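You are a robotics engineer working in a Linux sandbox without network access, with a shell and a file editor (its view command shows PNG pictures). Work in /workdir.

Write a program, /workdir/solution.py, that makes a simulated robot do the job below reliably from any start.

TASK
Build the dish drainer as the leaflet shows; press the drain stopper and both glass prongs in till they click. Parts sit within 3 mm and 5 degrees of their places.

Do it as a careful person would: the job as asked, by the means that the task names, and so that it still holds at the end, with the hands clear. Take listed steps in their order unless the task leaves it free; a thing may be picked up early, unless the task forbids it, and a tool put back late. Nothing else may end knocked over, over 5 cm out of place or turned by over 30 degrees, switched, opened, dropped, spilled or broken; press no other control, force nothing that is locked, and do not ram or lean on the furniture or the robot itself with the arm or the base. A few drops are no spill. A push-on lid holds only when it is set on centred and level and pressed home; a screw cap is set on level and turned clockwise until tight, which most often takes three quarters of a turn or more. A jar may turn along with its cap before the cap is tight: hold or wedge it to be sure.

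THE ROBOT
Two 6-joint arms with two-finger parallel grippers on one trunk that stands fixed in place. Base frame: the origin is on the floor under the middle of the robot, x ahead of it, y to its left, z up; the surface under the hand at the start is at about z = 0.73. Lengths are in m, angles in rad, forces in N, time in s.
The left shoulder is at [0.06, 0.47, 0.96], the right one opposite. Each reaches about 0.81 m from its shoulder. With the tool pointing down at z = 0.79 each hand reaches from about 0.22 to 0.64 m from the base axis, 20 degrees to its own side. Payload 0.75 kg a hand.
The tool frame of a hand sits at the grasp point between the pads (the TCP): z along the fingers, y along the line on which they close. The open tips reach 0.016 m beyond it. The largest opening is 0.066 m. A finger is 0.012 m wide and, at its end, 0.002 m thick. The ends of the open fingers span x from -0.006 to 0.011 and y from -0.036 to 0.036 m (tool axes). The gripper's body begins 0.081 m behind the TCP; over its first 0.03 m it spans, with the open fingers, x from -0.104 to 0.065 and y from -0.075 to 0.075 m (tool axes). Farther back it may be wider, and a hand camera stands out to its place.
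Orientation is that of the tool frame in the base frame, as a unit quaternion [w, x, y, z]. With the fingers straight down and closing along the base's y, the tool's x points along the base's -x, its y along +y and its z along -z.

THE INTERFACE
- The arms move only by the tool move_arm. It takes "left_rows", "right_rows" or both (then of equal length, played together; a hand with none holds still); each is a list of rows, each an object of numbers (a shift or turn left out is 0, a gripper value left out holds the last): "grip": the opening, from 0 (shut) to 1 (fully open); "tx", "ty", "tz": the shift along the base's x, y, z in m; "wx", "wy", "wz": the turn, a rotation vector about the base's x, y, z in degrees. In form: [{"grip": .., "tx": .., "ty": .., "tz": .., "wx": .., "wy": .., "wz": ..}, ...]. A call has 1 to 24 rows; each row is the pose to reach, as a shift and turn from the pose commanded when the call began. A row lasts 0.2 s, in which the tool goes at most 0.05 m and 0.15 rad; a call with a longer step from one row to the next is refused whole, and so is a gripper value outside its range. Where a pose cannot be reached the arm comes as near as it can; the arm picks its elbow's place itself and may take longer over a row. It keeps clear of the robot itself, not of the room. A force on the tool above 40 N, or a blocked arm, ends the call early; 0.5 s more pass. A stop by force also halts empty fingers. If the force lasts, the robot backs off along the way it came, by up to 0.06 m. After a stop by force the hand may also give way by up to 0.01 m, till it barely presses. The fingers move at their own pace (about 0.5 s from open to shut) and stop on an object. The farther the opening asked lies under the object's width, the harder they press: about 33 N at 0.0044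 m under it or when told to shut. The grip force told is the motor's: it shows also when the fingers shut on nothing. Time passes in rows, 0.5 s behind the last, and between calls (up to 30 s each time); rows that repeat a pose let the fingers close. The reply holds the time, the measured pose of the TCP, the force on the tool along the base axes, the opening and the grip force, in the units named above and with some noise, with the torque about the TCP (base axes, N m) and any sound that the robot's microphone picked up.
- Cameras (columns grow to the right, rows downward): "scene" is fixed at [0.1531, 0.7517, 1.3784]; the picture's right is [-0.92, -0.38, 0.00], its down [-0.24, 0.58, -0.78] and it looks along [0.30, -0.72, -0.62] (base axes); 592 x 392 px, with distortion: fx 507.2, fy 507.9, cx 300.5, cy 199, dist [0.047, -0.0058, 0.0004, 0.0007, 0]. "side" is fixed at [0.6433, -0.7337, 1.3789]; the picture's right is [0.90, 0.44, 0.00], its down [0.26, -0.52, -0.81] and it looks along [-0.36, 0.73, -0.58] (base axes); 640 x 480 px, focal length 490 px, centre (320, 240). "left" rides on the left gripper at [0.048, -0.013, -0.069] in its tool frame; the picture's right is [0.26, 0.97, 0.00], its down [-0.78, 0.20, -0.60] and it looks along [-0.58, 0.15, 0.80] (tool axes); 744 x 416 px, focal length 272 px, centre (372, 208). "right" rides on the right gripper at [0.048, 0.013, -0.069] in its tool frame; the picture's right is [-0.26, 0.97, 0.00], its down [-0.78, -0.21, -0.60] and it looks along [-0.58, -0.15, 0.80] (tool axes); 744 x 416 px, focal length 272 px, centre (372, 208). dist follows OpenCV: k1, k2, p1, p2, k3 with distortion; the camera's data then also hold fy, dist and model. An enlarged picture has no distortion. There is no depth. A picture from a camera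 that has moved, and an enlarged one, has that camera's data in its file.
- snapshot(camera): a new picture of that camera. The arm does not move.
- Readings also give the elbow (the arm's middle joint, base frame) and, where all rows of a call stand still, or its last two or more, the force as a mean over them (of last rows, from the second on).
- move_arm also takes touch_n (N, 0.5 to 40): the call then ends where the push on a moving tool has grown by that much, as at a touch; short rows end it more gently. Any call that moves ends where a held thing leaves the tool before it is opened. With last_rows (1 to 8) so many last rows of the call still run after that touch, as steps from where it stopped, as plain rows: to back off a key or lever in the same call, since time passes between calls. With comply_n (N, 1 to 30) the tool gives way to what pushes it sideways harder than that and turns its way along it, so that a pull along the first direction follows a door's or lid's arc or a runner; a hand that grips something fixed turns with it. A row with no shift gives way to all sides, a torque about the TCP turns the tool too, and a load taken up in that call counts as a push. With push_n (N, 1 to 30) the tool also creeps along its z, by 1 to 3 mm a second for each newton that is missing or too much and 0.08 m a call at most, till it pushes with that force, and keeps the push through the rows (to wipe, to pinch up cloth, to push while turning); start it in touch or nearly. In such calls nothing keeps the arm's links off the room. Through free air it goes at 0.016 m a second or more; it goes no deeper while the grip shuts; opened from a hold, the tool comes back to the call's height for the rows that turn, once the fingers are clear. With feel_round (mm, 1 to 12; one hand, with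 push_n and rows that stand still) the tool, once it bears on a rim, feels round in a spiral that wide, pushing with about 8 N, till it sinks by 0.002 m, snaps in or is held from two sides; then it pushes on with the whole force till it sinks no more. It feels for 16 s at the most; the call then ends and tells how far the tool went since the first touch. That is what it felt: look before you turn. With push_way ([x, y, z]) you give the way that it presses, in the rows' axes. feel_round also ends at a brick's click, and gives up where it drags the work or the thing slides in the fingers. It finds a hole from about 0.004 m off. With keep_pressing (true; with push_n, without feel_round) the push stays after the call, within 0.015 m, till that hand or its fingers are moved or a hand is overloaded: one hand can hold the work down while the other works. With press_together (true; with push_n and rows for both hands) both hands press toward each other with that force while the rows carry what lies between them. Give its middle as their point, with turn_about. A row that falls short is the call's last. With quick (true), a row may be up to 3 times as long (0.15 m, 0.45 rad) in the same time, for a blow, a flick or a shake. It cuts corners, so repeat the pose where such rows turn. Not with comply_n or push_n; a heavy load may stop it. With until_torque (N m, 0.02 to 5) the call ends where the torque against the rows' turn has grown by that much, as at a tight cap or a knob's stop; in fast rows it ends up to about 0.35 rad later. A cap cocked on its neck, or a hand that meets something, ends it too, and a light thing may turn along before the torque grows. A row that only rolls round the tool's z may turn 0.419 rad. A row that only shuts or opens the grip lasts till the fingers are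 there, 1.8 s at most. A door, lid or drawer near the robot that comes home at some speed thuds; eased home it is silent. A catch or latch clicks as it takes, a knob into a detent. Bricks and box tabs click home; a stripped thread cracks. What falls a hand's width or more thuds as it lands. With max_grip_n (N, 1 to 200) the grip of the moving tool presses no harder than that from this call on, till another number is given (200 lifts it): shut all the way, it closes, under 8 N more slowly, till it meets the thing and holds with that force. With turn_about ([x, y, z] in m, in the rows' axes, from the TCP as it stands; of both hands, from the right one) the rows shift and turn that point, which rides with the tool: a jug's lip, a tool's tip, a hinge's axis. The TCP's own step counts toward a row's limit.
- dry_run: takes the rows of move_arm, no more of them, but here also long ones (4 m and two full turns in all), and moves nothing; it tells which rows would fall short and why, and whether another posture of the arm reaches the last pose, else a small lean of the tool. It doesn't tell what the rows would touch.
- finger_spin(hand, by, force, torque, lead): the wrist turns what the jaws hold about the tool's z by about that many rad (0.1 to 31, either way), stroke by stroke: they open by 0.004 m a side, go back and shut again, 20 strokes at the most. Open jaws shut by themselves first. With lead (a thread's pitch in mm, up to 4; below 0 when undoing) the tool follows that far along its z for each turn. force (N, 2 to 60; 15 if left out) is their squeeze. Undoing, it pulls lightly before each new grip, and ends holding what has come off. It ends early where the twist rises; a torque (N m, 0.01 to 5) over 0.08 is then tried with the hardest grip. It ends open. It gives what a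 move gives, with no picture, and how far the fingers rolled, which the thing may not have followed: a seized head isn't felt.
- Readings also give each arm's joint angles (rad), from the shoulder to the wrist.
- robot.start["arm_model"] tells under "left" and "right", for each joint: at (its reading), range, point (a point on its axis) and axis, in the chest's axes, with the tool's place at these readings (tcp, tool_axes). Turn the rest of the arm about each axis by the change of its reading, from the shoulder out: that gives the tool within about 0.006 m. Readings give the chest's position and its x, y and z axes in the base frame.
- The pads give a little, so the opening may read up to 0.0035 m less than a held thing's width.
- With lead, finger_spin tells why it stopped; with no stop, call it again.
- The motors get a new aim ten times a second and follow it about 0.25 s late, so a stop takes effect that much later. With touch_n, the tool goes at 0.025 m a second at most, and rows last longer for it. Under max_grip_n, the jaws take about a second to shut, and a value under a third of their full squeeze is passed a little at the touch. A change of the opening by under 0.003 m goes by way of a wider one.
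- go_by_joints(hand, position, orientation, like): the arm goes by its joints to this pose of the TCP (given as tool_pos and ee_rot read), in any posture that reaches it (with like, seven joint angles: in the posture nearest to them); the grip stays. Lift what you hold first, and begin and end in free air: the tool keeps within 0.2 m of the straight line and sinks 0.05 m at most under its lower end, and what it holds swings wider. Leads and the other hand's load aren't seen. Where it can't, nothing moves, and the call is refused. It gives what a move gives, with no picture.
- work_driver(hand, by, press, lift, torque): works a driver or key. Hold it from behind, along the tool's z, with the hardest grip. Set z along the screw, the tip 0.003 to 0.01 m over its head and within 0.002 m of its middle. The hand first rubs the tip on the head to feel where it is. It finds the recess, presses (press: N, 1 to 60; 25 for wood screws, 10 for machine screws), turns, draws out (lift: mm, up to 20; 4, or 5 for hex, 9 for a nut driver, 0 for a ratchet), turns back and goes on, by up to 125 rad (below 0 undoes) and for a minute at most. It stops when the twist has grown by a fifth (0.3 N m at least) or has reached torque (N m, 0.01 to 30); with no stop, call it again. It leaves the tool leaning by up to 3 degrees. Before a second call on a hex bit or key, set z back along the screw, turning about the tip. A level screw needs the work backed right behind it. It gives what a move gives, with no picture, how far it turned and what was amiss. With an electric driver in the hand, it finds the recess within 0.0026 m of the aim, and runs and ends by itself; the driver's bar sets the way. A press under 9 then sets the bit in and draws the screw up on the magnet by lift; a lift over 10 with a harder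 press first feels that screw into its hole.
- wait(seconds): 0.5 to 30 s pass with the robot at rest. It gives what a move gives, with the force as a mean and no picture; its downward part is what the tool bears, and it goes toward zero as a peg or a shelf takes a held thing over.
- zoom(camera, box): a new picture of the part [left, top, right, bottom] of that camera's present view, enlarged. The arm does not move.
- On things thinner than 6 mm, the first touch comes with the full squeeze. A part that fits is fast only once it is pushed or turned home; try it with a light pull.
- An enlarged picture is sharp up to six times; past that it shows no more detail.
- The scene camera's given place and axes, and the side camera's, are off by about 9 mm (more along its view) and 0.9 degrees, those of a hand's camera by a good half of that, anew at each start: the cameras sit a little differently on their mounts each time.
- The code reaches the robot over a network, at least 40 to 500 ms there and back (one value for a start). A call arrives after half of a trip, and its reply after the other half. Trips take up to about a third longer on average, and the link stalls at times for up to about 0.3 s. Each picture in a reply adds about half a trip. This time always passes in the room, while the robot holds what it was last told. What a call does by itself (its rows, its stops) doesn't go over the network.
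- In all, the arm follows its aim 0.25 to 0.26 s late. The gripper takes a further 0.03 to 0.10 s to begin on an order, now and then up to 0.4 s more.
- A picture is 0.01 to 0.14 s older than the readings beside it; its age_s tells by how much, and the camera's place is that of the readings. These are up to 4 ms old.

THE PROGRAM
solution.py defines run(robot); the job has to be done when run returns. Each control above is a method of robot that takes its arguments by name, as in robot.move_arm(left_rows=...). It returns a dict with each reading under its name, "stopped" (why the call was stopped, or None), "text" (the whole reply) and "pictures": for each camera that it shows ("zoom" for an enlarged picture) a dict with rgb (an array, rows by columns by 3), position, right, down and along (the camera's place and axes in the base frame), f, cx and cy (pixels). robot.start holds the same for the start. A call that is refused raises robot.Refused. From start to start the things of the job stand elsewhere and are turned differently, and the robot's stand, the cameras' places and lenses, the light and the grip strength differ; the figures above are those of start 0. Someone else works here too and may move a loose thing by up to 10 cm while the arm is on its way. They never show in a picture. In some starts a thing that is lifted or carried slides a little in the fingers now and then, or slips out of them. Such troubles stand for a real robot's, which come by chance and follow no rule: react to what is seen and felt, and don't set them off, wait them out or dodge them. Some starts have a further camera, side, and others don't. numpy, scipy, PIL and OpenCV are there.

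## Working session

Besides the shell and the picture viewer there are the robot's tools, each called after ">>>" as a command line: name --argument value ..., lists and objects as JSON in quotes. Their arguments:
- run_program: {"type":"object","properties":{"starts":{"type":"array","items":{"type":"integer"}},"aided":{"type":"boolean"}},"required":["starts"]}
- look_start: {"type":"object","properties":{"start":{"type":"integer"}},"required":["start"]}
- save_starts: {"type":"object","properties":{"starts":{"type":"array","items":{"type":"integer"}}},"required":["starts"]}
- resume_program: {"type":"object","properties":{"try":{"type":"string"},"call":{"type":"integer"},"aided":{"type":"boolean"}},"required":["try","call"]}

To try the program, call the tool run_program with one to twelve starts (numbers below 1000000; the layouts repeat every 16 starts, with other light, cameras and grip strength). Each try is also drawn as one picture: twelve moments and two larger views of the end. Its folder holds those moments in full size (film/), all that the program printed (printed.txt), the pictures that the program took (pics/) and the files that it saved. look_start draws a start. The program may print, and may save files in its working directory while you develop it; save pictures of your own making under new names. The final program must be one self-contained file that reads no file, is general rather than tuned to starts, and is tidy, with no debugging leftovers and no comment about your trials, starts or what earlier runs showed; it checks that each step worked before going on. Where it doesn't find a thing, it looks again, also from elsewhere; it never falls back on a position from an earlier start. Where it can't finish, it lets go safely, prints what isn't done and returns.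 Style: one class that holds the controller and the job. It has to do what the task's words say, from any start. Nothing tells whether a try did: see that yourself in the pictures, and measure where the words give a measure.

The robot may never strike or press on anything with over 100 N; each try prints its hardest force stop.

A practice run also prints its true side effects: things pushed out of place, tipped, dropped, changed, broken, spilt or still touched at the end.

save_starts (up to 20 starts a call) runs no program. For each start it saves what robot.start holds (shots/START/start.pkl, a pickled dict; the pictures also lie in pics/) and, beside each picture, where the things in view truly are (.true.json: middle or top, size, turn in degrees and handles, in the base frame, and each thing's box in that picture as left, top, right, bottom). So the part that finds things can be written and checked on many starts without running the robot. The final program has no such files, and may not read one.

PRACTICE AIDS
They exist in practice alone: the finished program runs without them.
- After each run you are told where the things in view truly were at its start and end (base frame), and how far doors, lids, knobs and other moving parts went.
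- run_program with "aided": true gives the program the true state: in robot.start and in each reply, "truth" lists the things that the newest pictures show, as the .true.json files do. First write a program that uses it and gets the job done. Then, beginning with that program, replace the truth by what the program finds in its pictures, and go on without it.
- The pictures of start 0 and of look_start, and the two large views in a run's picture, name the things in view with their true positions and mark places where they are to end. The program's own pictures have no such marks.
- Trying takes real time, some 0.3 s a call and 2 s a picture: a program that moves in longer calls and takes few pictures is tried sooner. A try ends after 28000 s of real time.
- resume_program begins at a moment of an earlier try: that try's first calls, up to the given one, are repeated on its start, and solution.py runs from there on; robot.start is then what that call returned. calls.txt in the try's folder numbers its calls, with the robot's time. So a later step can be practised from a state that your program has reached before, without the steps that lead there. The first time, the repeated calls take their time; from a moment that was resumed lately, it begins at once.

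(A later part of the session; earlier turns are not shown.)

View /workdir/tmp/a.png

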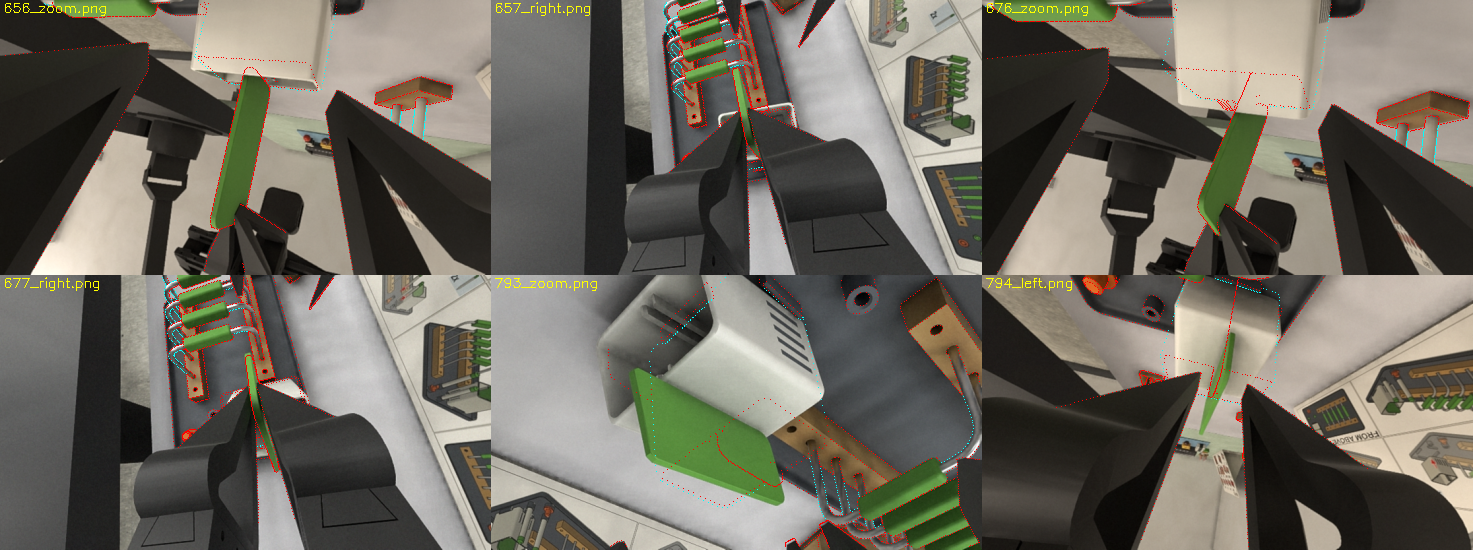

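```bash
cd /workdir; wc -l src/*.py; cat src/f_job.py
```

```text
   429 src/a_geo.py
   187 src/b_vis.py
   433 src/c_est.py
   215 src/d_move.py
   204 src/e_plan.py
   472 src/f_job.py
  1940 total
    # ------------------------------------------------------------ looking for things

    def lookouts(self, places):
        views = []
        for (x, y, heading, tilt), arm in product(places, self.free_arms()):
            self.travel(arm, frame((x, y * arm.side, 1.07), attitude(heading * arm.side, tilt)), OPENING)
            views.append(self.snapshot(arm, blur=6))
        return views

    def look_round(self, place, distance, tilt):
        """Views of a place from three sides."""
        arms = sorted(self.free_arms(), key=lambda arm: norm(arm.shoulder - place))
        views = []
        for arm in (arms[0], arms[0], arms[-1]):
            before = [self.pose(view.arm, view) for view in views]
            if not self.watch(arm, place[None], distance, tilt, unlike=before):
                arm = arms[0]
                self.watch(arm, place[None], distance, tilt, unlike=before)
            views.append(self.snapshot(arm, blur=4))
        return views

    def survey(self):
        """Calibrates the hand cameras on the fingers and looks for the whole kit."""
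        views = [self.new_view(arm, self.robot.start['pictures'][arm.name], blur=8) for arm in self.arms]
        for view in views:
            self.calibrate(view)
        for places in LOOKOUTS:
            missing = [thing for thing in self.things if not thing.parent]
            if missing:
                views += self.lookouts(places)
            for thing in missing:
                self.find(thing, views)

    def lose(self, thing):
        """Gives up a thing's place; it is searched for before anything else is done."""
        if thing.parent.kind == 'arm':
            thing.parent.held = None
        if thing.seat:
            thing.seat.part = thing.seat = None
        thing.lost_at, thing.parent = np.minimum(self.box(thing)[0][:3, 3], [np.inf, np.inf, TABLE + 0.05]), None

    def search(self, thing):
        """Looks for a thing round where it was last seen, and then all over the table."""
        place, thing.lost_at = thing.lost_at, None
        if place is None or not self.find(thing, self.look_round(place, 0.33, -5), place):
            if not any(self.find(thing, self.lookouts(places)) for places in LOOKOUTS):
                raise RuntimeError('the %s is not in sight' % thing.kind)
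        # Which way up a fallen part lies shows only from close by.
        if thing.handled and thing.kind in TELLTALE:
            self.lose(thing)
            self.find(thing, self.look_round(thing.lost_at, 0.16 + thing.mesh.half.max(), 0), thing.lost_at)

    def wanted(self):
        """The things to be searched for before the job can go on."""
        missing = [thing for thing in self.things if not thing.parent]
        urgent = [thing for thing in missing if thing is self.base or thing.lost_at is not None]
        lacking = [seat.kind for seat in self.waiting()[:1] if not self.supply(seat.kind)]
        return urgent or [thing for thing in missing if any(member.kind in lacking for member in self.family(thing))]

    def confirm(self, thing, views, shift):
        """Measures a thing again, allowing for a small shift of what it stands on. Raises where it is not there."""
        root = self.root(thing)
        if root.parent is not self.table:
            return self.measure_held(root.parent, views)
        self.loosen(root.slot, self.slide_sd(self.pose(root), shift, min(shift / root.mesh.half.max(), 3 * DEG)))
        # What is fitted first may catch on wrong edges and mislead the rest, so a poor fit is tried the other way round.
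        before, outcomes = (self.x, self.P), []
        for order in (1, -1):
            self.x, self.P = map(np.copy, before)
            outcomes.append((self.fit_all(views[::order], self.family(root)[::order]), self.x, self.P))
            if outcomes[0][0] > 0.66:
                break
        support, self.x, self.P = max(outcomes, key=lambda outcome: outcome[0])
        if support < 0.5:
            self.lose(root)
            raise RuntimeError('the %s is not where it was' % root.kind)

    def loosen_in_hand(self, arm, sd):
        self.loosen(arm.held.slot, sd * np.array([MM, MM, MM, DEG, DEG, DEG]), about=inverse(self.in_hand(arm)) @ frame(PAD))

    def measure_held(self, arm, views):
        """Measures how a part sits in the fingers, allowing for more and more of a slip."""
        for sd in ([1.5, 0.1, 1.5, 0.2, 1.5, 0.2], [4, 1, 4, 3, 8, 2], [6, 1, 6, 3, 15, 2]):
            self.loosen_in_hand(arm, sd)
            if self.fit_all(views, [arm.held]) > 0.42:
                return
        raise RuntimeError('the %s is not seen in the hand' % arm.held.kind)

    def barely_held(self, arm):
        """Whether the held part has slid down to the very tips of the fingers."""
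        return box_distance(carry(self.pose(arm), [PAD])[0], self.box(arm.held)) > 4.5 * MM

    # ------------------------------------------------------------ taking

    def grasp(self, arm, thing, tool, opening, width):
        """From just short of a tool pose given in a thing's axes, goes there by sight and shuts the fingers."""
        def short_of(distance):
            return self.pose(thing) @ tool @ frame((0, 0, -distance))

        def miss():
            return np.abs(carry(inverse(short_of(0)) @ self.pose(arm), [PAD])[0] - PAD)

        goal = short_of(0)
        try:
            self.confirm(thing, [self.snapshot(arm)], 3 * MM)
            self.line(arm, short_of(0.028), opening=opening)
            self.confirm(thing, [self.snapshot(arm)], MM)
            for distance in (0.022, 0.019, 0.017):
                self.steer(arm, short_of(distance))
                if miss()[1] < 0.2 * (opening - width):
                    break
            thing.handled = True
            self.line(arm, short_of(0.007), 0.008)
            self.steer(arm, short_of(0))
            if miss().max() > 2.5 * MM:
                self.steer(arm, short_of(0))
            if miss().max() > 5 * MM:
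                raise RuntimeError('the fingers do not get to the %s' % thing.kind)
            self.relax(arm)
            self.set_grip(arm, 0)
            if not -3.8 * MM < arm.opening - width < 4 * MM or arm.opening < MM:
                self.lose(thing)
                raise RuntimeError('the fingers missed the %s' % thing.kind)
        except RuntimeError:
            arm.failed.append(goal)
            self.withdraw(arm, max(opening, arm.opening))
            raise

    def withdraw(self, arm, opening):
        self.relax(arm)
        self.set_grip(arm, opening)
        self.line(arm, self.pose(arm) @ frame((0, 0, -0.05)), 0.01)

    def take(self, grip):
        """Grasps a part, which rides on that hand from then on."""
        arm, part, holds = grip.arm, grip.part, self.holds[grip.part.kind]
        self.grasp(arm, part, grip.tool, holds.opening[grip.hold], holds.width[grip.hold])
        part.home = part.home or new_seat(part.kind, self.table, inverse(self.pose(self.table)) @ self.pose(part), 0)
        # The pads centre the part and more or less square it; it keeps its place and turn along them.
        pads = holds.tools[grip.hold] @ frame(PAD)
        offset = gap(frame(PAD), inverse(self.pose(arm)) @ self.pose(part) @ grip.spin @ pads)
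        self.put(part, arm, moved(frame(PAD), offset * [1, 0, 1, 0.3, 1, 0.3]) @ inverse(pads), np.zeros(6))
        arm.held, arm.tool, self.other(arm).held = part, holds.tools[grip.hold], None
        roll, _, yaw = np.abs(offset[3:]) / DEG
        self.loosen_in_hand(arm, [1, 0.5, 1 + 0.1 * roll, 0.8 + 0.5 * roll, 1, 0.8 + 0.5 * yaw])

    def lift(self, arm):
        """Lifts the held part straight up, clear of what it stands in."""
        corners, boxes = carry(self.pose(arm.held), arm.held.mesh.corners), self.obstacles()[len(self.fixtures):]
        clear = [height for height in np.arange(0.05, 0.12, 0.01)
                 if all(box_distance(corners + [0, 0, height], box).min() > 8 * MM for box in boxes)]
        self.line(arm, raised(self.pose(arm), min(clear, default=0.12)), 0.007)

    def pick(self, grip, seat):
        self.travel(grip.arm, self.pose(grip.part) @ grip.tool @ frame((0, 0, -0.08)), OPENING)
        self.take(grip)
        grip.part.tries = 0
        if not self.engaged(grip.part, seat):
            self.lift(grip.arm)

    def change_hands(self, grip, meeting):
        """Passes a part to the grip's hand, in mid-air at the pose meeting."""
        taker, giver = grip.arm, self.other(grip.arm)
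        moves = [(giver, meeting @ inverse(self.in_hand(giver)), None),
                 (taker, meeting @ grip.tool @ frame((0, 0, -0.08)), OPENING)]
        for arm, goal, opening in moves[::-1]:
            self.travel(arm, frame((0, 0.08 * arm.side, 0)) @ goal, opening)
        for arm, goal, _ in moves:
            self.line(arm, goal)
        self.measure_held(giver, [self.snapshot(giver)])
        opening = self.present_hold(giver).opening[0]
        self.take(grip)
        self.withdraw(giver, opening)
        for arm in (giver, taker):
            self.line(arm, frame((0, 0.08 * arm.side, 0)) @ self.pose(arm))

    def slide_base(self, slide):
        """Pinches the base's rim and draws the base over the table."""
        arm = slide.arm
        if self.other(arm).held:
            self.park(self.other(arm))
        self.travel(arm, self.pose(self.base) @ slide.tool @ frame((0, 0, -0.08)), OPENING)
        self.grasp(arm, self.base, slide.tool, self.RIM_OPENING, 3 * MM)
        start = self.pose(arm)
        with suppress(RuntimeError):
            for stop in slide.stops:
                self.line(arm, frame(stop) @ start, 0.008, push=0)
        self.base.rel = frame((self.pose(arm) - start)[:3, 3] * [1, 1, 0]) @ self.base.rel
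        self.withdraw(arm, self.RIM_OPENING)
        self.line(arm, self.pose(arm) @ frame((0, 0, -0.07)), opening=OPENING)
        self.confirm(self.base, [self.snapshot(arm)], 8 * MM)

    # ------------------------------------------------------------ fitting

    def tool_over(self, plan, height):
        """The tool pose that has the held part so high over its seat."""
        return raised(self.seat_pose(plan.seat), height) @ plan.spin @ inverse(self.in_hand(plan.arm))

    def sights(self, seat, *heights):
        """The corners of a seat's part at some heights over it."""
        return np.vstack([carry(raised(self.seat_pose(seat), h), self.meshes[seat.kind].corners) for h in heights])

    def post_watcher(self, plan):
        feet = self.sights(plan.seat, plan.seat.depth + 4 * MM)[::2]
        way = [self.joints_to(plan.arm, self.tool_over(plan, h)) for h in (0, plan.seat.depth, plan.seat.depth + 0.06)]
        self.watch(self.other(plan.arm), feet, 0.2, 25, avoid=way)

    def inspect(self, plan, first=False):
        """Measures the held part against its seat with both cameras."""
        seat, watcher = plan.seat, self.other(plan.arm)
        points = self.sights(seat, self.offset(plan.part, seat)[1], max(seat.depth - 0.03, 0))
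        views = [self.snapshot(watcher) if first else self.close_up(watcher, np.vstack([points + 0.012, points - 0.012])),
                 self.snapshot(plan.arm)]
        if seat.parent is not self.table:
            self.confirm(seat.parent, views, 3 * MM if first else 0.5 * MM)
        self.measure_held(plan.arm, views[::-1])
        if self.plan_for(plan.arm, seat).cost > self.HOPELESS:
            raise RuntimeError('the %s cannot be set down as it is held' % seat.kind)

    def lower(self, plan, height):
        """Comes down over the seat in steps that keep the joints turning one way, correcting as it goes."""
        for _ in range(5):
            aside, now = self.offset(plan.part, plan.seat)
            if now < height + 1.5 * MM and (aside < MM or now < height - 0.5 * MM):
                break
            step = np.clip(0.6 * (now - height), 3 * MM, 0.02)
            self.steer(plan.arm, self.tool_over(plan, min(max(now - step, height), now - MM)),
                       0.4 * DEG if now > plan.seat.depth + 8 * MM else DEG)

    def sink(self, plan):
        """Pushes the part down its seat, harder where it sticks. Tells whether it got home."""
        seat, push = plan.seat, 0.0
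        clicks = seat.kind in ROUND and seat.parent is self.base
        seen_down = self.offset(plan.part, seat)[1] < 1.5 * MM
        for _ in range(40):
            aside, height = self.offset(plan.part, seat)
            if aside > 4.5 * MM and height > seat.depth - 4 * MM:
                break
            step = np.clip(height / 3, 4 * MM, 0.012) if height < seat.depth - 3 * MM else 3.5 * MM
            self.steer(plan.arm, self.tool_over(plan, max(height - step, -2 * MM)), push=push)
            now = self.offset(plan.part, seat)[1]
            if clicks and ('click' in self.heard or 'snap' in self.heard):
                return True
            if height - now > MM:
                push /= 2
                continue
            if now < 2 * MM and (not clicks or seen_down and push >= 20):
                return True
            entered = now < seat.depth - 2 * MM
            push += 4 if entered else 2
            if push > ((24 if clicks else 12) if entered else 2 if seat.kind in ('hoop', 'divider') else 6):
                break
        return False

    def place(self, plan):
        """Brings the held part over its seat and sets it in. Tells whether it got home."""
        arm, part, seat = plan.arm, plan.part, plan.seat
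        self.heard, away = '', not self.engaged(part, seat)
        if away:
            self.travel(arm, self.tool_over(plan, seat.depth + 0.03), descend=False)
        self.post_watcher(plan)
        self.inspect(plan, first=True)
        if away:
            self.line(arm, self.tool_over(plan, seat.depth + 0.03))
        for attempt in range(4):
            if (attempt or not away) and not self.entered(plan):
                self.line(arm, raised(self.pose(arm), seat.depth + 0.022 - self.offset(part, seat)[1]), 0.007)
            for height in (0.014, 0.006):
                self.lower(plan, seat.depth + height)
                self.inspect(plan)
            self.lower(plan, seat.depth + 0.002)
            if self.sink(plan):
                return True
            self.relax(arm)
            self.inspect(plan)
        return False

    def entered(self, plan):
        aside, height = self.offset(plan.part, plan.seat)
        return aside < 4.5 * MM and height < plan.seat.depth - 4 * MM

    def lean(self, hoop):
        """How far the top of a fitted hoop is out of the upright plane of its seat."""
        return abs(carry(inverse(self.seat_pose(hoop.seat)) @ self.pose(hoop), [HOOP_TOP])[0, 0])

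    def wiggle(self, arm, seat):
        """Twists a gripped hoop to and fro. The rails shift on their pegs, and their holes' walls right all hoops."""
        axis = self.seat_pose(seat)
        start = inverse(axis) @ self.pose(arm)
        start[0, 3] -= carry(start, [PAD])[0, 0]
        for angle in (-3.5, 3.5):
            self.line(arm, axis @ flat(yaw=angle * DEG) @ start, 0.005, push=0)
        self.steer(arm, axis @ flat(yaw=3 * DEG) @ start, push=0)

    def let_go(self, plan):
        opening = self.present_hold(plan.arm).opening[0]
        self.hand_over(plan.part, plan.seat.parent, [0.7 * MM] * 3 + [DEG] * 3)
        plan.arm.held = None
        self.withdraw(plan.arm, opening)

    def install(self, plan):
        arm, part, seat = plan.arm, plan.part, plan.seat
        home = self.place(plan)
        if not home:
            arm.failed.append(self.tool_over(plan, 0))
        elif part.kind == 'hoop':
            self.wiggle(arm, seat)
            self.loosen(part.slot, [0, 0, 0, 0, 0, 2 * DEG])
        # A part that sticks half way is let go, as pulling it out would take other parts along.
        if home or self.entered(plan):
            self.let_go(plan)
            views = [self.close_up(self.other(arm), self.sights(seat, -0.02, 0.02)), self.snapshot(arm)]
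            self.confirm(self.base, views, MM)
            if not self.shows(part, views):
                self.lose(part)
            elif self.sits(part, seat) and (home or part.kind not in ROUND):
                seat.fills += 1
                return self.settle(part, seat)
        else:
            self.lift(arm)
        raise RuntimeError('the %s is not home' % part.kind)

    def shows(self, part, views):
        """Measures a part on its own and tells whether it is there."""
        self.loosen(part.slot, [MM] * 3 + [DEG] * 3)
        return self.fit_all(views, [part]) > 0.3

    def sits(self, part, seat):
        aside, height = self.offset(part, seat)
        return aside < 5 * MM and height < 3 * MM

    def settle(self, part, seat):
        """Records that a part sits in a seat."""
        wobble = 1.5 if seat.kind in ROUND + ('divider',) else 0.2
        self.put(part, self.base, seat.rel, np.r_[[0.4 * MM] * 3, wobble * DEG, wobble * DEG, 0.5 * DEG])
        part.seat, seat.part = seat, part

    def deliver(self, arm, seat):
        """Sets the held part into a seat, or passes it to the other hand if that comes cheaper."""
        plan, holds, taker = self.plan_for(arm, seat), self.holds[seat.kind], self.other(arm)
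        costs, spins, meetings = (table[0] for table in self.pass_costs(arm, self.present_hold(arm), seat.kind))
        spins = holds.spins[spins]
        tools = spins @ holds.tools
        costs = costs + self.costs_ahead(seat)[int(taker is self.arms[1])] + self.mistrust(taker, meetings @ tools)
        plan.part.tries += 1
        if plan.part.tries > 5 or min(plan.cost, costs.min() - 5) > self.HOPELESS:
            self.put_back(arm)
        elif plan.cost < self.HOPELESS and (plan.cost < costs.min() or self.engaged(plan.part, seat)):
            self.install(plan)
        else:
            if self.engaged(plan.part, seat):
                self.lift(arm)
            k = costs.argmin()
            self.change_hands(Record(arm=taker, part=plan.part, hold=k, spin=spins[k], tool=tools[k]), meetings[k])

    def put_back(self, arm):
        """Sets the held part down where it came from, by sight if that can be done."""
        part, home = arm.held, arm.held.home
        plan = self.plan_for(arm, home)
        try:
            self.place(plan)
        except RuntimeError:
            if not arm.held:
                raise
            with suppress(RuntimeError):
                self.line(arm, raised(self.seat_pose(home), home.depth + 3 * MM) @ plan.spin @ arm.tool, 0.007)
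        if arm.held:
            self.let_go(plan)
            self.lose(part)

    # ------------------------------------------------------------ the job

    def next_seat(self, kind):
        """The seat to fill next with a part of a kind, and the cost of doing so."""
        seats = [seat for seat in self.waiting() if seat.kind == kind]
        seats = [seat for seat in seats if self.engaged(self.supply(kind)[0], seat)] or seats
        if kind == 'hoop':
            # Hoops go in from their holder's side, so that none has to pass between two others.
            side = np.sign(self.pose(self.supply(kind)[0].home.parent)[1, 3])
            seats = [max(seats, key=lambda seat: side * self.seat_pose(seat)[1, 3])]
        costs = self.seat_costs(seats)[0]
        return seats[costs.argmin()], costs.min()

    def advance(self):
        """Takes one step toward the finished drainer from whatever state things are in."""
        if self.wanted():
            return self.search(self.wanted()[0])
        if not self.waiting():
            return self.review()
        kind = self.waiting()[0].kind
        arm = next((arm for arm in self.arms if arm.held), None)
        if arm:
            with suppress(RuntimeError):
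                self.measure_held(arm, [self.snapshot(arm)])
        seat, cost = self.next_seat(kind)
        if arm and self.barely_held(arm) and not self.engaged(arm.held, seat):
            return self.put_back(arm)
        # A slide shakes the hoops, so the base is best brought to its last place before them.
        before_hoops = kind == 'hoop' and not (self.fitted('hoop') or arm or seat.slides)
        bearable = self.EASY if seat.slides < self.SLIDES else self.HOPELESS
        slide = (before_hoops or cost > bearable) and self.best_slide(seat)
        if slide and slide.blocked:
            self.pick(self.best_pick(seat, slide.stops[-1]), seat)
        elif slide:
            seat.slides += 1
            self.slide_base(slide)
        elif arm:
            self.deliver(arm, seat)
        else:
            self.pick(self.best_pick(seat), seat)

    def right_hoop(self, hoops):
        """Wiggles the one of some fitted hoops that is easiest to get at."""
        holds, choices = self.holds['hoop'], list(product(self.arms, hoops))
        costs = np.array([self.pick_costs(arm, hoop)[:, 0] for arm, hoop in choices]) + 1e4 * ~holds.upright[:, None]
        choice, hold, spin = np.unravel_index(costs.argmin(), costs.shape)
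        (arm, hoop), tool = choices[choice], holds.spins[spin] @ holds.tools[hold]
        opening = holds.width[hold] + 9 * MM
        self.travel(arm, self.pose(hoop) @ tool @ frame((0, 0, -0.08)), OPENING)
        self.grasp(arm, hoop, tool, opening, holds.width[hold])
        try:
            self.steer(arm, self.seat_pose(hoop.seat) @ tool, push=0)
            self.wiggle(arm, hoop.seat)
        finally:
            self.withdraw(arm, opening)

    def review(self):
        """Looks the drainer over: opens the seat of a part that is out of place, and rights hoops that lean."""
        def in_place(seat, views):
            return self.shows(seat.part, views) and self.sits(seat.part, seat)

        overview = self.look_round(raised(self.pose(self.base), 0.05)[:3, 3], 0.3, 0)
        self.confirm(self.base, overview, 3 * MM)
        leaning = [hoop for hoop in self.fitted('hoop') if self.lean(hoop) > 3 * MM]
        for seat in self.seats:
            part = seat.part
            if not (in_place(seat, overview) or in_place(seat, self.look_round(self.box(part)[0][:3, 3], 0.2, 10))):
                return self.lose(part)
        self.reviews += 1
        self.finished = not leaning or self.reviews > 5
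        if not self.finished:
            self.right_hoop(leaning)

    def build(self):
        with suppress(RuntimeError):
            self.survey()
        progress, patience = 0, self.PATIENCE
        while patience and not self.finished:
            try:
                self.advance()
            except RuntimeError as trouble:
                print('Setback:', trouble)
                if 'reach' in str(trouble):
                    with suppress(RuntimeError):
                        self.park(self.random.choice(self.free_arms()))
            before, progress = progress, sum(min(seat.fills, self.FILLS) for seat in self.seats)
            patience = self.PATIENCE if progress > before else patience - 1
        for arm in self.arms:
            with suppress(RuntimeError):
                if arm.held:
                    self.put_back(arm)
        for arm in self.arms:
            with suppress(RuntimeError):
                self.park(arm)
        if self.waiting():
            print('Not fitted:', ', '.join(seat.kind for seat in self.waiting()))
        elif not self.finished:
            print('All parts went in, but the finished drainer could not be checked.')


def run(robot):
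    DrainerBuilder(robot).build()
```

```bash
cd /workdir; cat src/e_plan.py src/d_move.py
```

```text
    # ------------------------------------------------------------ planning

    def waiting(self):
        return [seat for seat in self.seats if not seat.part]

    def fitted(self, kind):
        return [seat.part for seat in self.seats if seat.kind == kind and seat.part]

    def seat_pose(self, seat):
        """Where a seat is; those of the hoops and the divider go by the rails and the cup."""
        T = self.pose(seat.parent) @ seat.rel
        bearers = self.fitted({'hoop': 'rail', 'divider': 'cup'}.get(seat.kind)) if seat.parent is self.base else []
        if len(bearers) == 2:
            a, b = (carry(self.pose(rail), [(seat.rel - rail.rel)[:3, 3] * [1, 0, 0]])[0] for rail in bearers)
            return flat(*(a + b)[:2] / 2, T[2, 3], np.arctan2(a[0] - b[0], b[1] - a[1]))
        return self.pose(bearers[0]) @ inverse(bearers[0].rel) @ seat.rel if bearers else T

    def offset(self, part, seat):
        """How far a part's lower end is off the line of a seat, and how high over it."""
        rel = inverse(self.seat_pose(seat)) @ self.pose(part)
        swing = 0 if part.kind in ROUND else abs(rel[1, 0]) * part.mesh.half[:2].max()
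        return norm(rel[:2, 3]) + swing, rel[2, 3]

    def engaged(self, part, seat):
        aside, height = self.offset(part, seat)
        return aside < 0.012 and height < seat.depth + 5 * MM and self.pose(part)[2, 2] > 0.95

    def supply(self, kind):
        """The loose parts of a kind; one that is in a hand or half in a seat goes before the others."""
        loose = [part for part in self.located() if part.kind == kind and not part.seat]
        held = [part for part in loose if part.parent.kind == 'arm']
        begun = [part for part in loose for seat in self.seats
                 if seat.kind == kind and not seat.part and self.engaged(part, seat)]
        return held or begun[:1] or loose

    def room_costs(self, arm, holds, poses, boxes, part_box):
        """The cost of crowding for tool poses, given as a row for each hold."""
        balls = hand_balls(holds.opening[:, None], arm.side)
        body = balls[0, 0][balls[0, 0, :, 2] < -0.072]
        return (self.crowding(poses, balls, boxes, 3 * MM + 0.6 * balls[..., 3])
                + self.crowding(poses, body, [self.box(self.base), part_box], 0.015))

    def mistrust(self, arm, poses):
        """A cost for tool poses like those at which the arm has failed."""
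        return sum(1.5 * np.exp(-(apart(poses, failed) / 0.025) ** 2) for failed in arm.failed)

    def effort(self, arm, holds, poses, lift):
        """The cost of reaching tool poses, given as a row for each hold, and of lifting from them."""
        reach = np.maximum(strain(arm.shoulder, poses), strain(arm.shoulder, raised(poses, lift)))
        return holds.cost[:, None] + reach + self.mistrust(arm, poses)

    def pick_costs(self, arm, part):
        """The costs of taking a loose part, by hold, lean and spin."""
        holds = self.holds[part.kind]
        poses = self.pose(part) @ (holds.leans[:, None] @ holds.spins).reshape(-1, 4, 4) @ holds.tools[:, None]
        cost = self.effort(arm, holds, poses, 0.05) + 10 * (poses[..., 2, 2] > -0.5)
        boxes = self.obstacles(but=(part, self.base)) + [self.trunk_for(arm, poses.reshape(-1, 4, 4)[cost.argmin()])]
        cost += self.room_costs(arm, holds, poses, boxes, self.box(part)) if cost.min() < 30 else 1e4
        return cost.reshape(len(cost), len(holds.leans), -1) + holds.lean_cost[:, None]

    def put_costs(self, arm, holds, seat, shifts=((0, 0, 0),)):
        """The costs of setting a part into a seat, by shift of the seat, hold and spin."""
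        T, model = self.seat_pose(seat), self.meshes[seat.kind]
        poses = T @ holds.spins @ holds.tools[:, None]
        room = self.room_costs(arm, holds, poses, self.obstacles(but=[self.base] + self.supply(seat.kind)),
                               (T @ frame(model.middle), model.half)) + 1e4 * ~holds.upright[:, None]
        return np.array([room + self.effort(arm, holds, frame(shift) @ poses, seat.lift) for shift in shifts])

    def present_hold(self, arm):
        """The hold that a hand has on its part, in the form of a table of holds."""
        holds, tool = self.holds[arm.held.kind], inverse(self.in_hand(arm))
        nearest = [apart(holds.tools, tool).argmin()]
        return Record(tools=tool[None], spins=holds.spins, nearest=nearest[0], opening=holds.opening[nearest],
                      cost=holds.cost[nearest], upright=holds.upright[nearest])

    def plan_for(self, arm, seat):
        """The cheapest way to set a part into a seat with the hold that the hand has on it."""
        hold = self.present_hold(arm)
        costs = self.put_costs(arm, hold, seat)
        return Record(arm=arm, part=arm.held, seat=seat, spin=hold.spins[costs.argmin()], cost=costs.min())

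    def pass_costs(self, giver, given, kind):
        """By the giver's and the taker's hold: the cost of a change of hands, the taker's spin and the meeting."""
        holds, meetings = self.holds[kind], MEETINGS @ frame(-self.meshes[kind].middle)

        def hand(arm, tools, opening):
            poses, balls = meetings @ tools[:, None], hand_balls(opening, arm.side)
            cost = strain(arm.shoulder, poses) + 5 * np.maximum(poses[..., 2, 2] + 0.2, 0) + 0.2 * (1 - meetings[:, 2, 2])
            return cost, carry(tools, balls[..., :3]), balls[0, :, 3]

        spins = len(holds.spins)
        giving, own, radii = hand(giver, given.tools, given.opening)
        taking, far, _ = hand(self.other(giver), (holds.spins @ holds.tools[:, None]).reshape(-1, 4, 4),
                              holds.opening.repeat(spins))
        both = (radii[:, None] + radii)[:, None]
        costs, places = np.zeros((len(own), len(far))), np.zeros((len(own), len(far)), int)
        for k, centres in enumerate(own):
            room = cdist(centres, far.reshape(-1, 3)).reshape(len(radii), len(far), -1) - both
            total = giving[k] + taking
            costs[k] = total.min(1) + tightness((room / (3 * MM + 0.5 * both)).min((0, 2)), 1)
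            places[k] = total.argmin(1)
        costs, places = costs.reshape(len(own), -1, spins), places.reshape(len(own), -1, spins)
        spin = costs.argmin(2)
        return (0.3 + given.cost[:, None] + holds.cost + costs.min(2), spin,
                meetings[np.take_along_axis(places, spin[..., None], 2)[..., 0]])

    def with_passes(self, kind, costs):
        """Costs by hand and hold, lowered wherever a change of hands or two come cheaper."""
        holds = self.holds[kind]
        if holds.passes is None:
            holds.passes = self.pass_costs(self.arms[0], holds, kind)[0]
        for _ in range(2):
            costs = np.minimum(costs, [(holds.passes + costs[1]).min(1), (holds.passes.T + costs[0]).min(1)])
        return costs

    def costs_ahead(self, seat, shift=(0, 0, 0)):
        """By hand and hold, the cost of getting a held part into a seat."""
        holds = self.holds[seat.kind]
        return self.with_passes(seat.kind, [self.put_costs(arm, holds, seat, [shift])[0].min(1) for arm in self.arms])

    def fetch_costs(self, kind):
        """By hand and hold, the cost of getting hold of a part of a kind."""
        costs = np.full((2, len(self.holds[kind].tools)), 1e4)
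        for part, (k, arm) in product(self.supply(kind), enumerate(self.arms)):
            if part is arm.held:
                costs[k, self.present_hold(arm).nearest] = 0
            elif part.parent.kind != 'arm':
                costs[k] = np.minimum(costs[k], self.pick_costs(arm, part).min((1, 2)))
        return self.with_passes(kind, costs)

    def seat_costs(self, seats, shifts=((0, 0, 0),)):
        """The costs of filling seats, by shift of the base and seat."""
        fetch = {kind: self.fetch_costs(kind) for kind in {seat.kind for seat in seats}}
        return np.min([[(self.put_costs(arm, self.holds[seat.kind], seat, shifts).min(2) + fetch[seat.kind][k]).min(1)
                        for seat in seats] for k, arm in enumerate(self.arms)], 0).T

    def best_pick(self, seat, shift=(0, 0, 0)):
        """The part, the hand and the hold to begin with for a seat, leaving suitable parts for the seats like it."""
        parts, holds = self.supply(seat.kind), self.holds[seat.kind]
        seats = ([seat] + [s for s in self.waiting() if s.kind == seat.kind and s is not seat])[:len(parts)]
        ahead = np.array([self.costs_ahead(s, shift) for s in seats])
        picks = np.array([[self.pick_costs(arm, part) for arm in self.arms] for part in parts])
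        picks[picks > picks.min((1, 2, 3, 4), keepdims=True) + 2] = np.inf
        total = picks + ahead[:, None, :, :, None, None]
        least = total.min((2, 3, 4, 5))
        least[1:] = 0.8 * np.minimum(least[1:], 5)
        choice = linear_sum_assignment(least)[1][0]
        hand, hold, lean, spin = np.unravel_index(total[0, choice].argmin(), picks.shape[1:])
        return Record(arm=self.arms[hand], part=parts[choice], hold=hold, spin=holds.spins[spin],
                      tool=holds.leans[lean] @ holds.spins[spin] @ holds.tools[hold])

    def base_ways(self, but=()):
        """Shifts of the base that are free of the other things, each with the corner of its way."""
        T, half = self.box(self.base)
        others = [t for t in self.located() if t.parent is self.table and not any(t is b for b in [self.base, *but])]
        outline = np.array(list(product(np.linspace(-1, 1, 13), np.linspace(-1, 1, 7), [0])))
        points = np.reshape([carry(self.box(t)[0], outline * t.mesh.half) for t in others], (-1, 3))
        points[:, 2] = T[2, 3]
        margin = np.minimum(box_distance(points, (T, half)) - MM, 0.012)
        home = self.first_place[:3, 3] - self.pose(self.base)[:3, 3]
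        ways = []
        for dx, dy in product(np.arange(-0.1, 0.001, 0.0125), np.arange(-0.15, 0.151, 0.015)):
            shift = (home + [dx, dy, 0]) * [1, 1, 0]
            for corner in (shift / 2, shift * [1, 0, 0], shift * [0, 1, 0]):
                stops = np.vstack([np.linspace(0, corner, 6), np.linspace(corner, shift, 6)])
                if norm(shift) > 0.02 and (box_distance(points - stops[:, None], (T, half)) > margin).all():
                    ways.append((corner, shift))
                    break
        return ways

    def rim_hold(self, stops):
        """The cheapest pinch on the base's rim for sliding it by the given shifts: cost, arm and tool pose."""
        spots = ([(x, y, 0) for x in (-100, -50, 0, 50, 100) for y in (-103, 103)]
                 + [(x, y, 90) for x in (-158, 158) for y in (-60, 0, 60)])
        choices = [(x, y, heading + turn, tilt) for x, y, heading in spots for turn in (0, 180) for tilt in (-25, 0, 25)]
        tools = np.array([frame(np.array([x, y, 17]) * MM, attitude(h, t)) @ frame(-PAD) for x, y, h, t in choices])
        base, family, options = self.pose(self.base), self.family(self.base), []
        own = [self.box(t) for t in family[1:]] + [TABLE_BOX]
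        lever = np.abs(np.cross((base @ tools)[:, :3, 3] - base[:3, 3], stops[-1] / norm(stops[-1]))[:, 2])
        holds = Record(cost=6 * lever + np.abs(choices)[:, 3] / 80)
        poses = np.array([frame(stop) for stop in [np.zeros(3), *stops]]) @ base @ tools[:, None]
        for arm in self.free_arms():
            balls = hand_balls(self.RIM_OPENING, arm.side)
            margin = 3 * MM + 0.6 * balls[:, 3]
            cost = (self.effort(arm, holds, poses, 0) + self.crowding(poses, balls, self.obstacles(family), margin)).max(1)
            cost += self.crowding(poses[:, 0], balls, own, margin)
            options.append((cost.min(), arm, tools[cost.argmin()]))
        return min(options, key=lambda option: option[0])

    def best_slide(self, seat):
        """A slide of the base that eases this seat or the later ones, or None. The seat's part may be in its way."""
        free, parts = [(None, np.zeros(3))] + self.base_ways(), self.supply(seat.kind)
        ways = free + (self.base_ways(but=parts) if len(parts) == 1 and parts[0].parent is self.table else [])
        shifts, blocked = np.array([shift for _, shift in ways]), np.arange(len(ways)) >= len(free)
        later = [s for s in self.waiting() if s is not seat and (s.kind == seat.kind or len(self.fitted('rail')) == 2)]
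        costs = self.seat_costs([seat] + later, shifts)
        total = costs[:, 0] + 0.5 * np.minimum(costs[:, 1:], 4).sum(1) + 2 * norm(shifts) + 0.5 * blocked
        for k in np.argsort(total)[:15]:
            if total[k] < total[0] - 0.4:
                cost, arm, tool = self.rim_hold(ways[k])
                if cost < 3:
                    return Record(arm=arm, tool=tool, stops=ways[k], blocked=blocked[k])
        return None

    # ------------------------------------------------------------ moving

    def joints_to(self, arm, T):
        """The joint readings at which the tool truly has the pose T, or comes nearest to it."""
        q = joints_for(arm.shoulder, T)
        for _ in range(3):
            read = T @ inverse(self.tool_chain(arm, q)[0]) @ forward(arm.shoulder, q)[0]
            q = joints_for(arm.shoulder, drawn_in(arm.shoulder, read, REACH))
        return q

    def play(self, arm, commands, opening):
        """Plays up to 24 joint commands as rows. Returns what went amiss, and raises where a held part is gone."""
        grip = {} if opening is None else {'grip': float(np.clip(opening / OPENING, 0, 1))}
        origin = forward(arm.shoulder, arm.command)[0]
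        steps = [gap(origin, forward(arm.shoulder, q)[0]) / [1, 1, 1, DEG, DEG, DEG] for q in commands]
        rows = [dict(zip(('tx', 'ty', 'tz', 'wx', 'wy', 'wz'), step.tolist()), **grip) for step in steps]
        try:
            reply = self.robot.move_arm(**{arm.name + '_rows': rows})
        except self.robot.Refused as refusal:
            return str(refusal)
        self.take_readings(reply)
        arm.command = commands[-1]
        trouble = reply['stopped'] or next((key for key in reply if 'out of reach' in key), '')
        if trouble:
            arm.command, arm.lead = arm.q, np.zeros(6)
        for hand in self.arms:
            if hand.held and (hand.opening < MM or 'left the tool' in trouble and hand is arm):
                kind = hand.held.kind
                self.lose(hand.held)
                raise RuntimeError('the %s slipped out of the fingers' % kind)
        return trouble

    def send(self, arm, commands, opening):
        """Plays any number of joint commands, with more rows where they lie far apart. Raises where they fall short."""
        dense = [arm.command]
        for q in commands:
            step = gap(forward(arm.shoulder, dense[-1])[0], forward(arm.shoulder, q)[0])
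            dense.extend(np.linspace(dense[-1], q, 2 + int(max(norm(step[:3]) / 0.045, norm(step[3:]) / 0.14)))[1:])
        for first in range(1, len(dense), 24):
            trouble = self.play(arm, dense[first:first + 24], opening)
            if trouble:
                raise RuntimeError(trouble)

    def follow(self, arm, waypoints, pace=0.035, opening=None, push=None):
        """Moves through joint waypoints at a pace per row, leading each joint by its friction.

        With push, the hand may touch something, and ends up pressing down with about that many newtons.
        """
        Q = np.array([arm.q, *waypoints])
        poses = [forward(arm.shoulder, q)[0] for q in Q]
        steps = np.array([gap(a, b) for a, b in zip(poses, poses[1:])])
        lengths = np.max([norm(steps[:, :3]), 0.28 * norm(steps[:, 3:]), 0.15 * np.abs(np.diff(Q, axis=0)).max(1)], 0)
        clock = np.r_[0, np.cumsum(lengths / pace + 1e-9)]
        ticks = np.linspace(0, clock[-1], 2 + int(clock[-1]))
        path = np.array([np.interp(ticks, clock, joint) for joint in Q.T]).T
        commands = []
        for q, change in zip(path, np.diff(path, axis=0, append=path[-1:])):
            arm.lead = np.clip(arm.lead + 10 * change, -FRICTION_LAG, FRICTION_LAG)
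            commands.append(q + arm.lead)
        if push:
            point = self.pose(arm.held or arm)[:3, 3]
            commands = list(commands - push * SOFTNESS * jacobian(arm.shoulder, arm.q, point)[2])
        far = int(lengths.sum() > 0.02)
        self.send(arm, commands + commands[-1:] * far, opening)
        if push is None:
            arm.command = arm.command + (1 if far else 0.6) * (arm.q + arm.lead - arm.command)

    def straight(self, arm, start, goal):
        step = gap(start, goal)
        shares = np.linspace(0, 1, 2 + int(norm(step[:3]) / 0.012))[1:]
        return [self.joints_to(arm, moved(start, share * step)) for share in shares]

    def line(self, arm, goal, pace=0.02, opening=None, push=None):
        self.follow(arm, self.straight(arm, self.pose(arm), goal), pace, opening, push)

    def steer(self, arm, goal, slack=0.8 * DEG, push=None):
        """A small, exact move. Shoulder and elbow stick, so they are not reversed for a slight tilt."""
        step = self.joints_to(arm, goal) - arm.q
        J = jacobian(arm.shoulder, arm.q, self.pose(arm.held or arm)[:3, 3])
        weights, wanted, free = np.array([1, 1, 0.3, 0.03, 0.03, 0.1]), J @ step, np.ones(6)
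        for joint in (2, 1):
            if step[joint] * arm.lead[joint] <= 0:
                fewer = free * (np.arange(6) != joint)
                trial = np.linalg.lstsq(weights[:, None] * J * fewer, weights * wanted, rcond=1e-9)[0]
                miss = J @ trial - wanted
                if norm(miss[3:]) < slack and abs(miss[2]) < 1.5 * MM:
                    step, free = trial, fewer
        self.follow(arm, [arm.q + step], 0.006, push=push)

    def relax(self, arm):
        """Takes all load off the joints, so that the hand stays put when it lets go."""
        arm.lead = np.zeros(6)
        self.play(arm, np.linspace(arm.command, arm.q, 3)[1:], None)

    def set_grip(self, arm, opening):
        """Works the fingers, once more if a stop may have halted them."""
        if self.play(arm, [arm.command], opening):
            self.play(arm, [arm.command], opening)

    # ------------------------------------------------------------ keeping clear

    def balls(self, arm, q):
        """Balls in the base frame that cover an arm's hand, its forearm and what it holds."""
        T, _, places = forward(arm.shoulder, q)
        hand = self.carried_balls(arm)
        return np.vstack([np.c_[carry(T, hand[:, :3]), hand[:, 3]],
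                          np.c_[np.linspace(places[2], places[3], 7), np.full(7, 0.045)]])

    def carried_balls(self, arm):
        balls = hand_balls(arm.opening, arm.side)
        if arm.held:
            corners = carry(self.in_hand(arm), arm.held.mesh.corners)
            balls = np.vstack([balls, np.c_[corners, np.full(8, 3 * MM)]])
        return balls

    def in_hand(self, arm):
        return inverse(self.pose(arm)) @ self.pose(arm.held)

    def solids(self, thing):
        """Boxes that cover a thing."""
        if thing.kind != 'hoop':
            return [self.box(thing)]
        return [(self.pose(thing) @ frame((0, 0, height * MM)), np.array(half) * MM) for height, half in HOOP_BOXES]

    def obstacles(self, but=()):
        standing = [t for t in self.located() if t.parent.kind != 'arm' and not any(t is b for b in but)]
        return self.fixtures + [box for thing in standing for box in self.solids(thing)]

    def trunk_for(self, arm, T):
        """The robot keeps its commands clear of its trunk: the box that this amounts to for a tool near T."""
        q = self.joints_to(arm, T)
        command = forward(arm.shoulder, q + FRICTION_LAG)[0]
        return self.tool_chain(arm, q)[0] @ inverse(command) @ TRUNK_BOX[0], TRUNK_BOX[1]

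    def crowding(self, poses, balls, boxes, margin):
        """A cost for tool poses at which the hand's balls come near to boxes."""
        centres = carry(poses, balls[..., :3])
        room = np.min([box_distance(centres, box) for box in boxes], 0) - balls[..., 3]
        return tightness(room, margin).max(-1)

    def elbow_room(self, arm, waypoints):
        """The least distance to the other arm on a way."""
        far = self.balls(self.other(arm), self.other(arm).q)
        near = np.vstack([self.balls(arm, q) for q in waypoints])
        return (norm(near[:, None, :3] - far[:, :3]) - near[:, 3:] - far[:, 3]).min()

    def route(self, arm, goal, descend=True):
        """Joint waypoints to a pose, or to a place over it. Long ways lead over the top of everything."""
        start, balls, boxes = self.pose(arm), self.carried_balls(arm), self.obstacles()
        levels = [0.15, 0.2, 0.29] + [0, 0.1] * bool(norm((goal - start)[:2, 3]) < 0.1)
        options = []
        for level in TABLE + np.array(levels):
            up, over = (raised(T, max(level - (carry(T, balls[:, :3])[:, 2] - balls[:, 3]).min(), 0))
                        for T in (start, goal))
            up, over = (drawn_in(arm.shoulder, high, max(0.565, norm(wrist_of(low) - arm.shoulder)))
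                        for high, low in ((up, start), (over, goal)))
            across = np.linspace(self.joints_to(arm, up), self.joints_to(arm, over), 16)
            poses = np.array([self.tool_chain(arm, q)[0] for q in across])
            options.append((self.crowding(poses, balls, boxes, 0.03).max() + 0.5 * level, level, up, over, across))
        _, _, up, over, across = min(options, key=lambda option: option[:2])
        return self.straight(arm, start, up) + list(across[1:]) + self.straight(arm, over, goal if descend else over)

    def travel(self, arm, goal, opening=None, descend=True):
        way = self.route(arm, goal, descend)
        if self.elbow_room(arm, way) < 0.04:
            self.park(self.other(arm))
        self.follow(arm, way, 0.028 if arm.held else 0.04, opening)

    def park(self, arm):
        """Takes an arm out to its own side, backing away from the other arm first where that is near."""
        goal = frame((0.36, 0.42 * arm.side, 1.03), attitude(0, 0))
        for _ in range(3):
            if arm.held or self.elbow_room(arm, self.route(arm, goal)) > 0.06:
                break
            start, balls = self.pose(arm), self.carried_balls(arm)
            poses = np.array([frame(0.05 * np.divide(d, norm(d))) @ start
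                              for d in product((-1, 0, 1), (-1, 0, 1), (0, 1)) if any(d)])
            room = [self.elbow_room(arm, [self.joints_to(arm, T)]) for T in poses]
            cost = self.crowding(np.array([poses, (poses + start) / 2]), balls, self.obstacles(), 0.02).sum(0)
            self.line(arm, poses[np.argmin(cost + 0.1 * strain(arm.shoulder, poses) - 20 * np.array(room))])
        self.follow(arm, self.route(arm, goal))

    def watch(self, arm, points, distance, tilt, avoid=(), unlike=()):
        """Brings a free hand to where its camera has a clear sight of the points.

        It keeps away from the other arm and from that arm's postures in avoid, and from the poses in unlike.
        """
        sight = np.array([-0.37, 0.14 * arm.side, 0.92])
        choices = np.array(list(product(range(0, 360, 15), range(-30, 50, 15), (0.17, 0.2, 0.24, 0.28, 0.33, 0.4, 0.5))))
        poses = np.array([frame(points.mean(0), attitude(h, t)) @ frame(-d * sight - arm.camera.rel[:3, 3])
                          for h, t, d in choices])
        cost = strain(arm.shoulder, poses) + np.abs(choices[:, 1] - tilt) / 50 + 8 * np.abs(choices[:, 2] - distance)
        poses, cost = poses[cost < 6], cost[cost < 6]
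        if not len(poses):
            return False
        balls, other = hand_balls(OPENING, arm.side), self.other(arm)
        far = np.vstack([self.balls(other, q) for q in [other.q, *avoid]])
        cost += self.crowding(poses, balls, self.obstacles(), 0.05) ** 2
        rays = points + np.linspace(0.06, 0.9, 22)[:, None, None, None] * ((poses @ arm.camera.rel)[:, None, :3, 3] - points)
        for thing in self.located():
            if thing.parent.kind != 'arm' and box_distance(points, self.box(thing)).min() > 0:
                cost += (box_distance(rays, self.box(thing)) < 4 * MM).any(0).mean(1) * (0.5 if thing.kind == 'hoop' else 2)
        for k in np.argsort(cost)[:150]:
            room = (norm(carry(poses[k], balls[:, :3])[:, None] - far[:, :3]) - balls[:, 3:] - far[:, 3]).min()
            blocked = (norm(rays[:, k, :, None] - far[:, :3]) < far[:, 3]).any((0, 2)).mean()
            cost[k] += 10 * max(1 - room / 0.07, 0) ** 2 + 2 * blocked - 100
        for T in unlike:
            cost += 1.5 * np.exp(-(norm(((poses - T) @ arm.camera.rel)[:, :3, 3]) / 0.08) ** 2)
        for k in np.argsort(cost)[:12]:
            way = self.route(arm, poses[k])
            if self.elbow_room(arm, way) > 0.03:
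                if norm(way[-1] - arm.q) > 0.08:
                    self.follow(arm, way, 0.04, OPENING)
                return True
        return False
```

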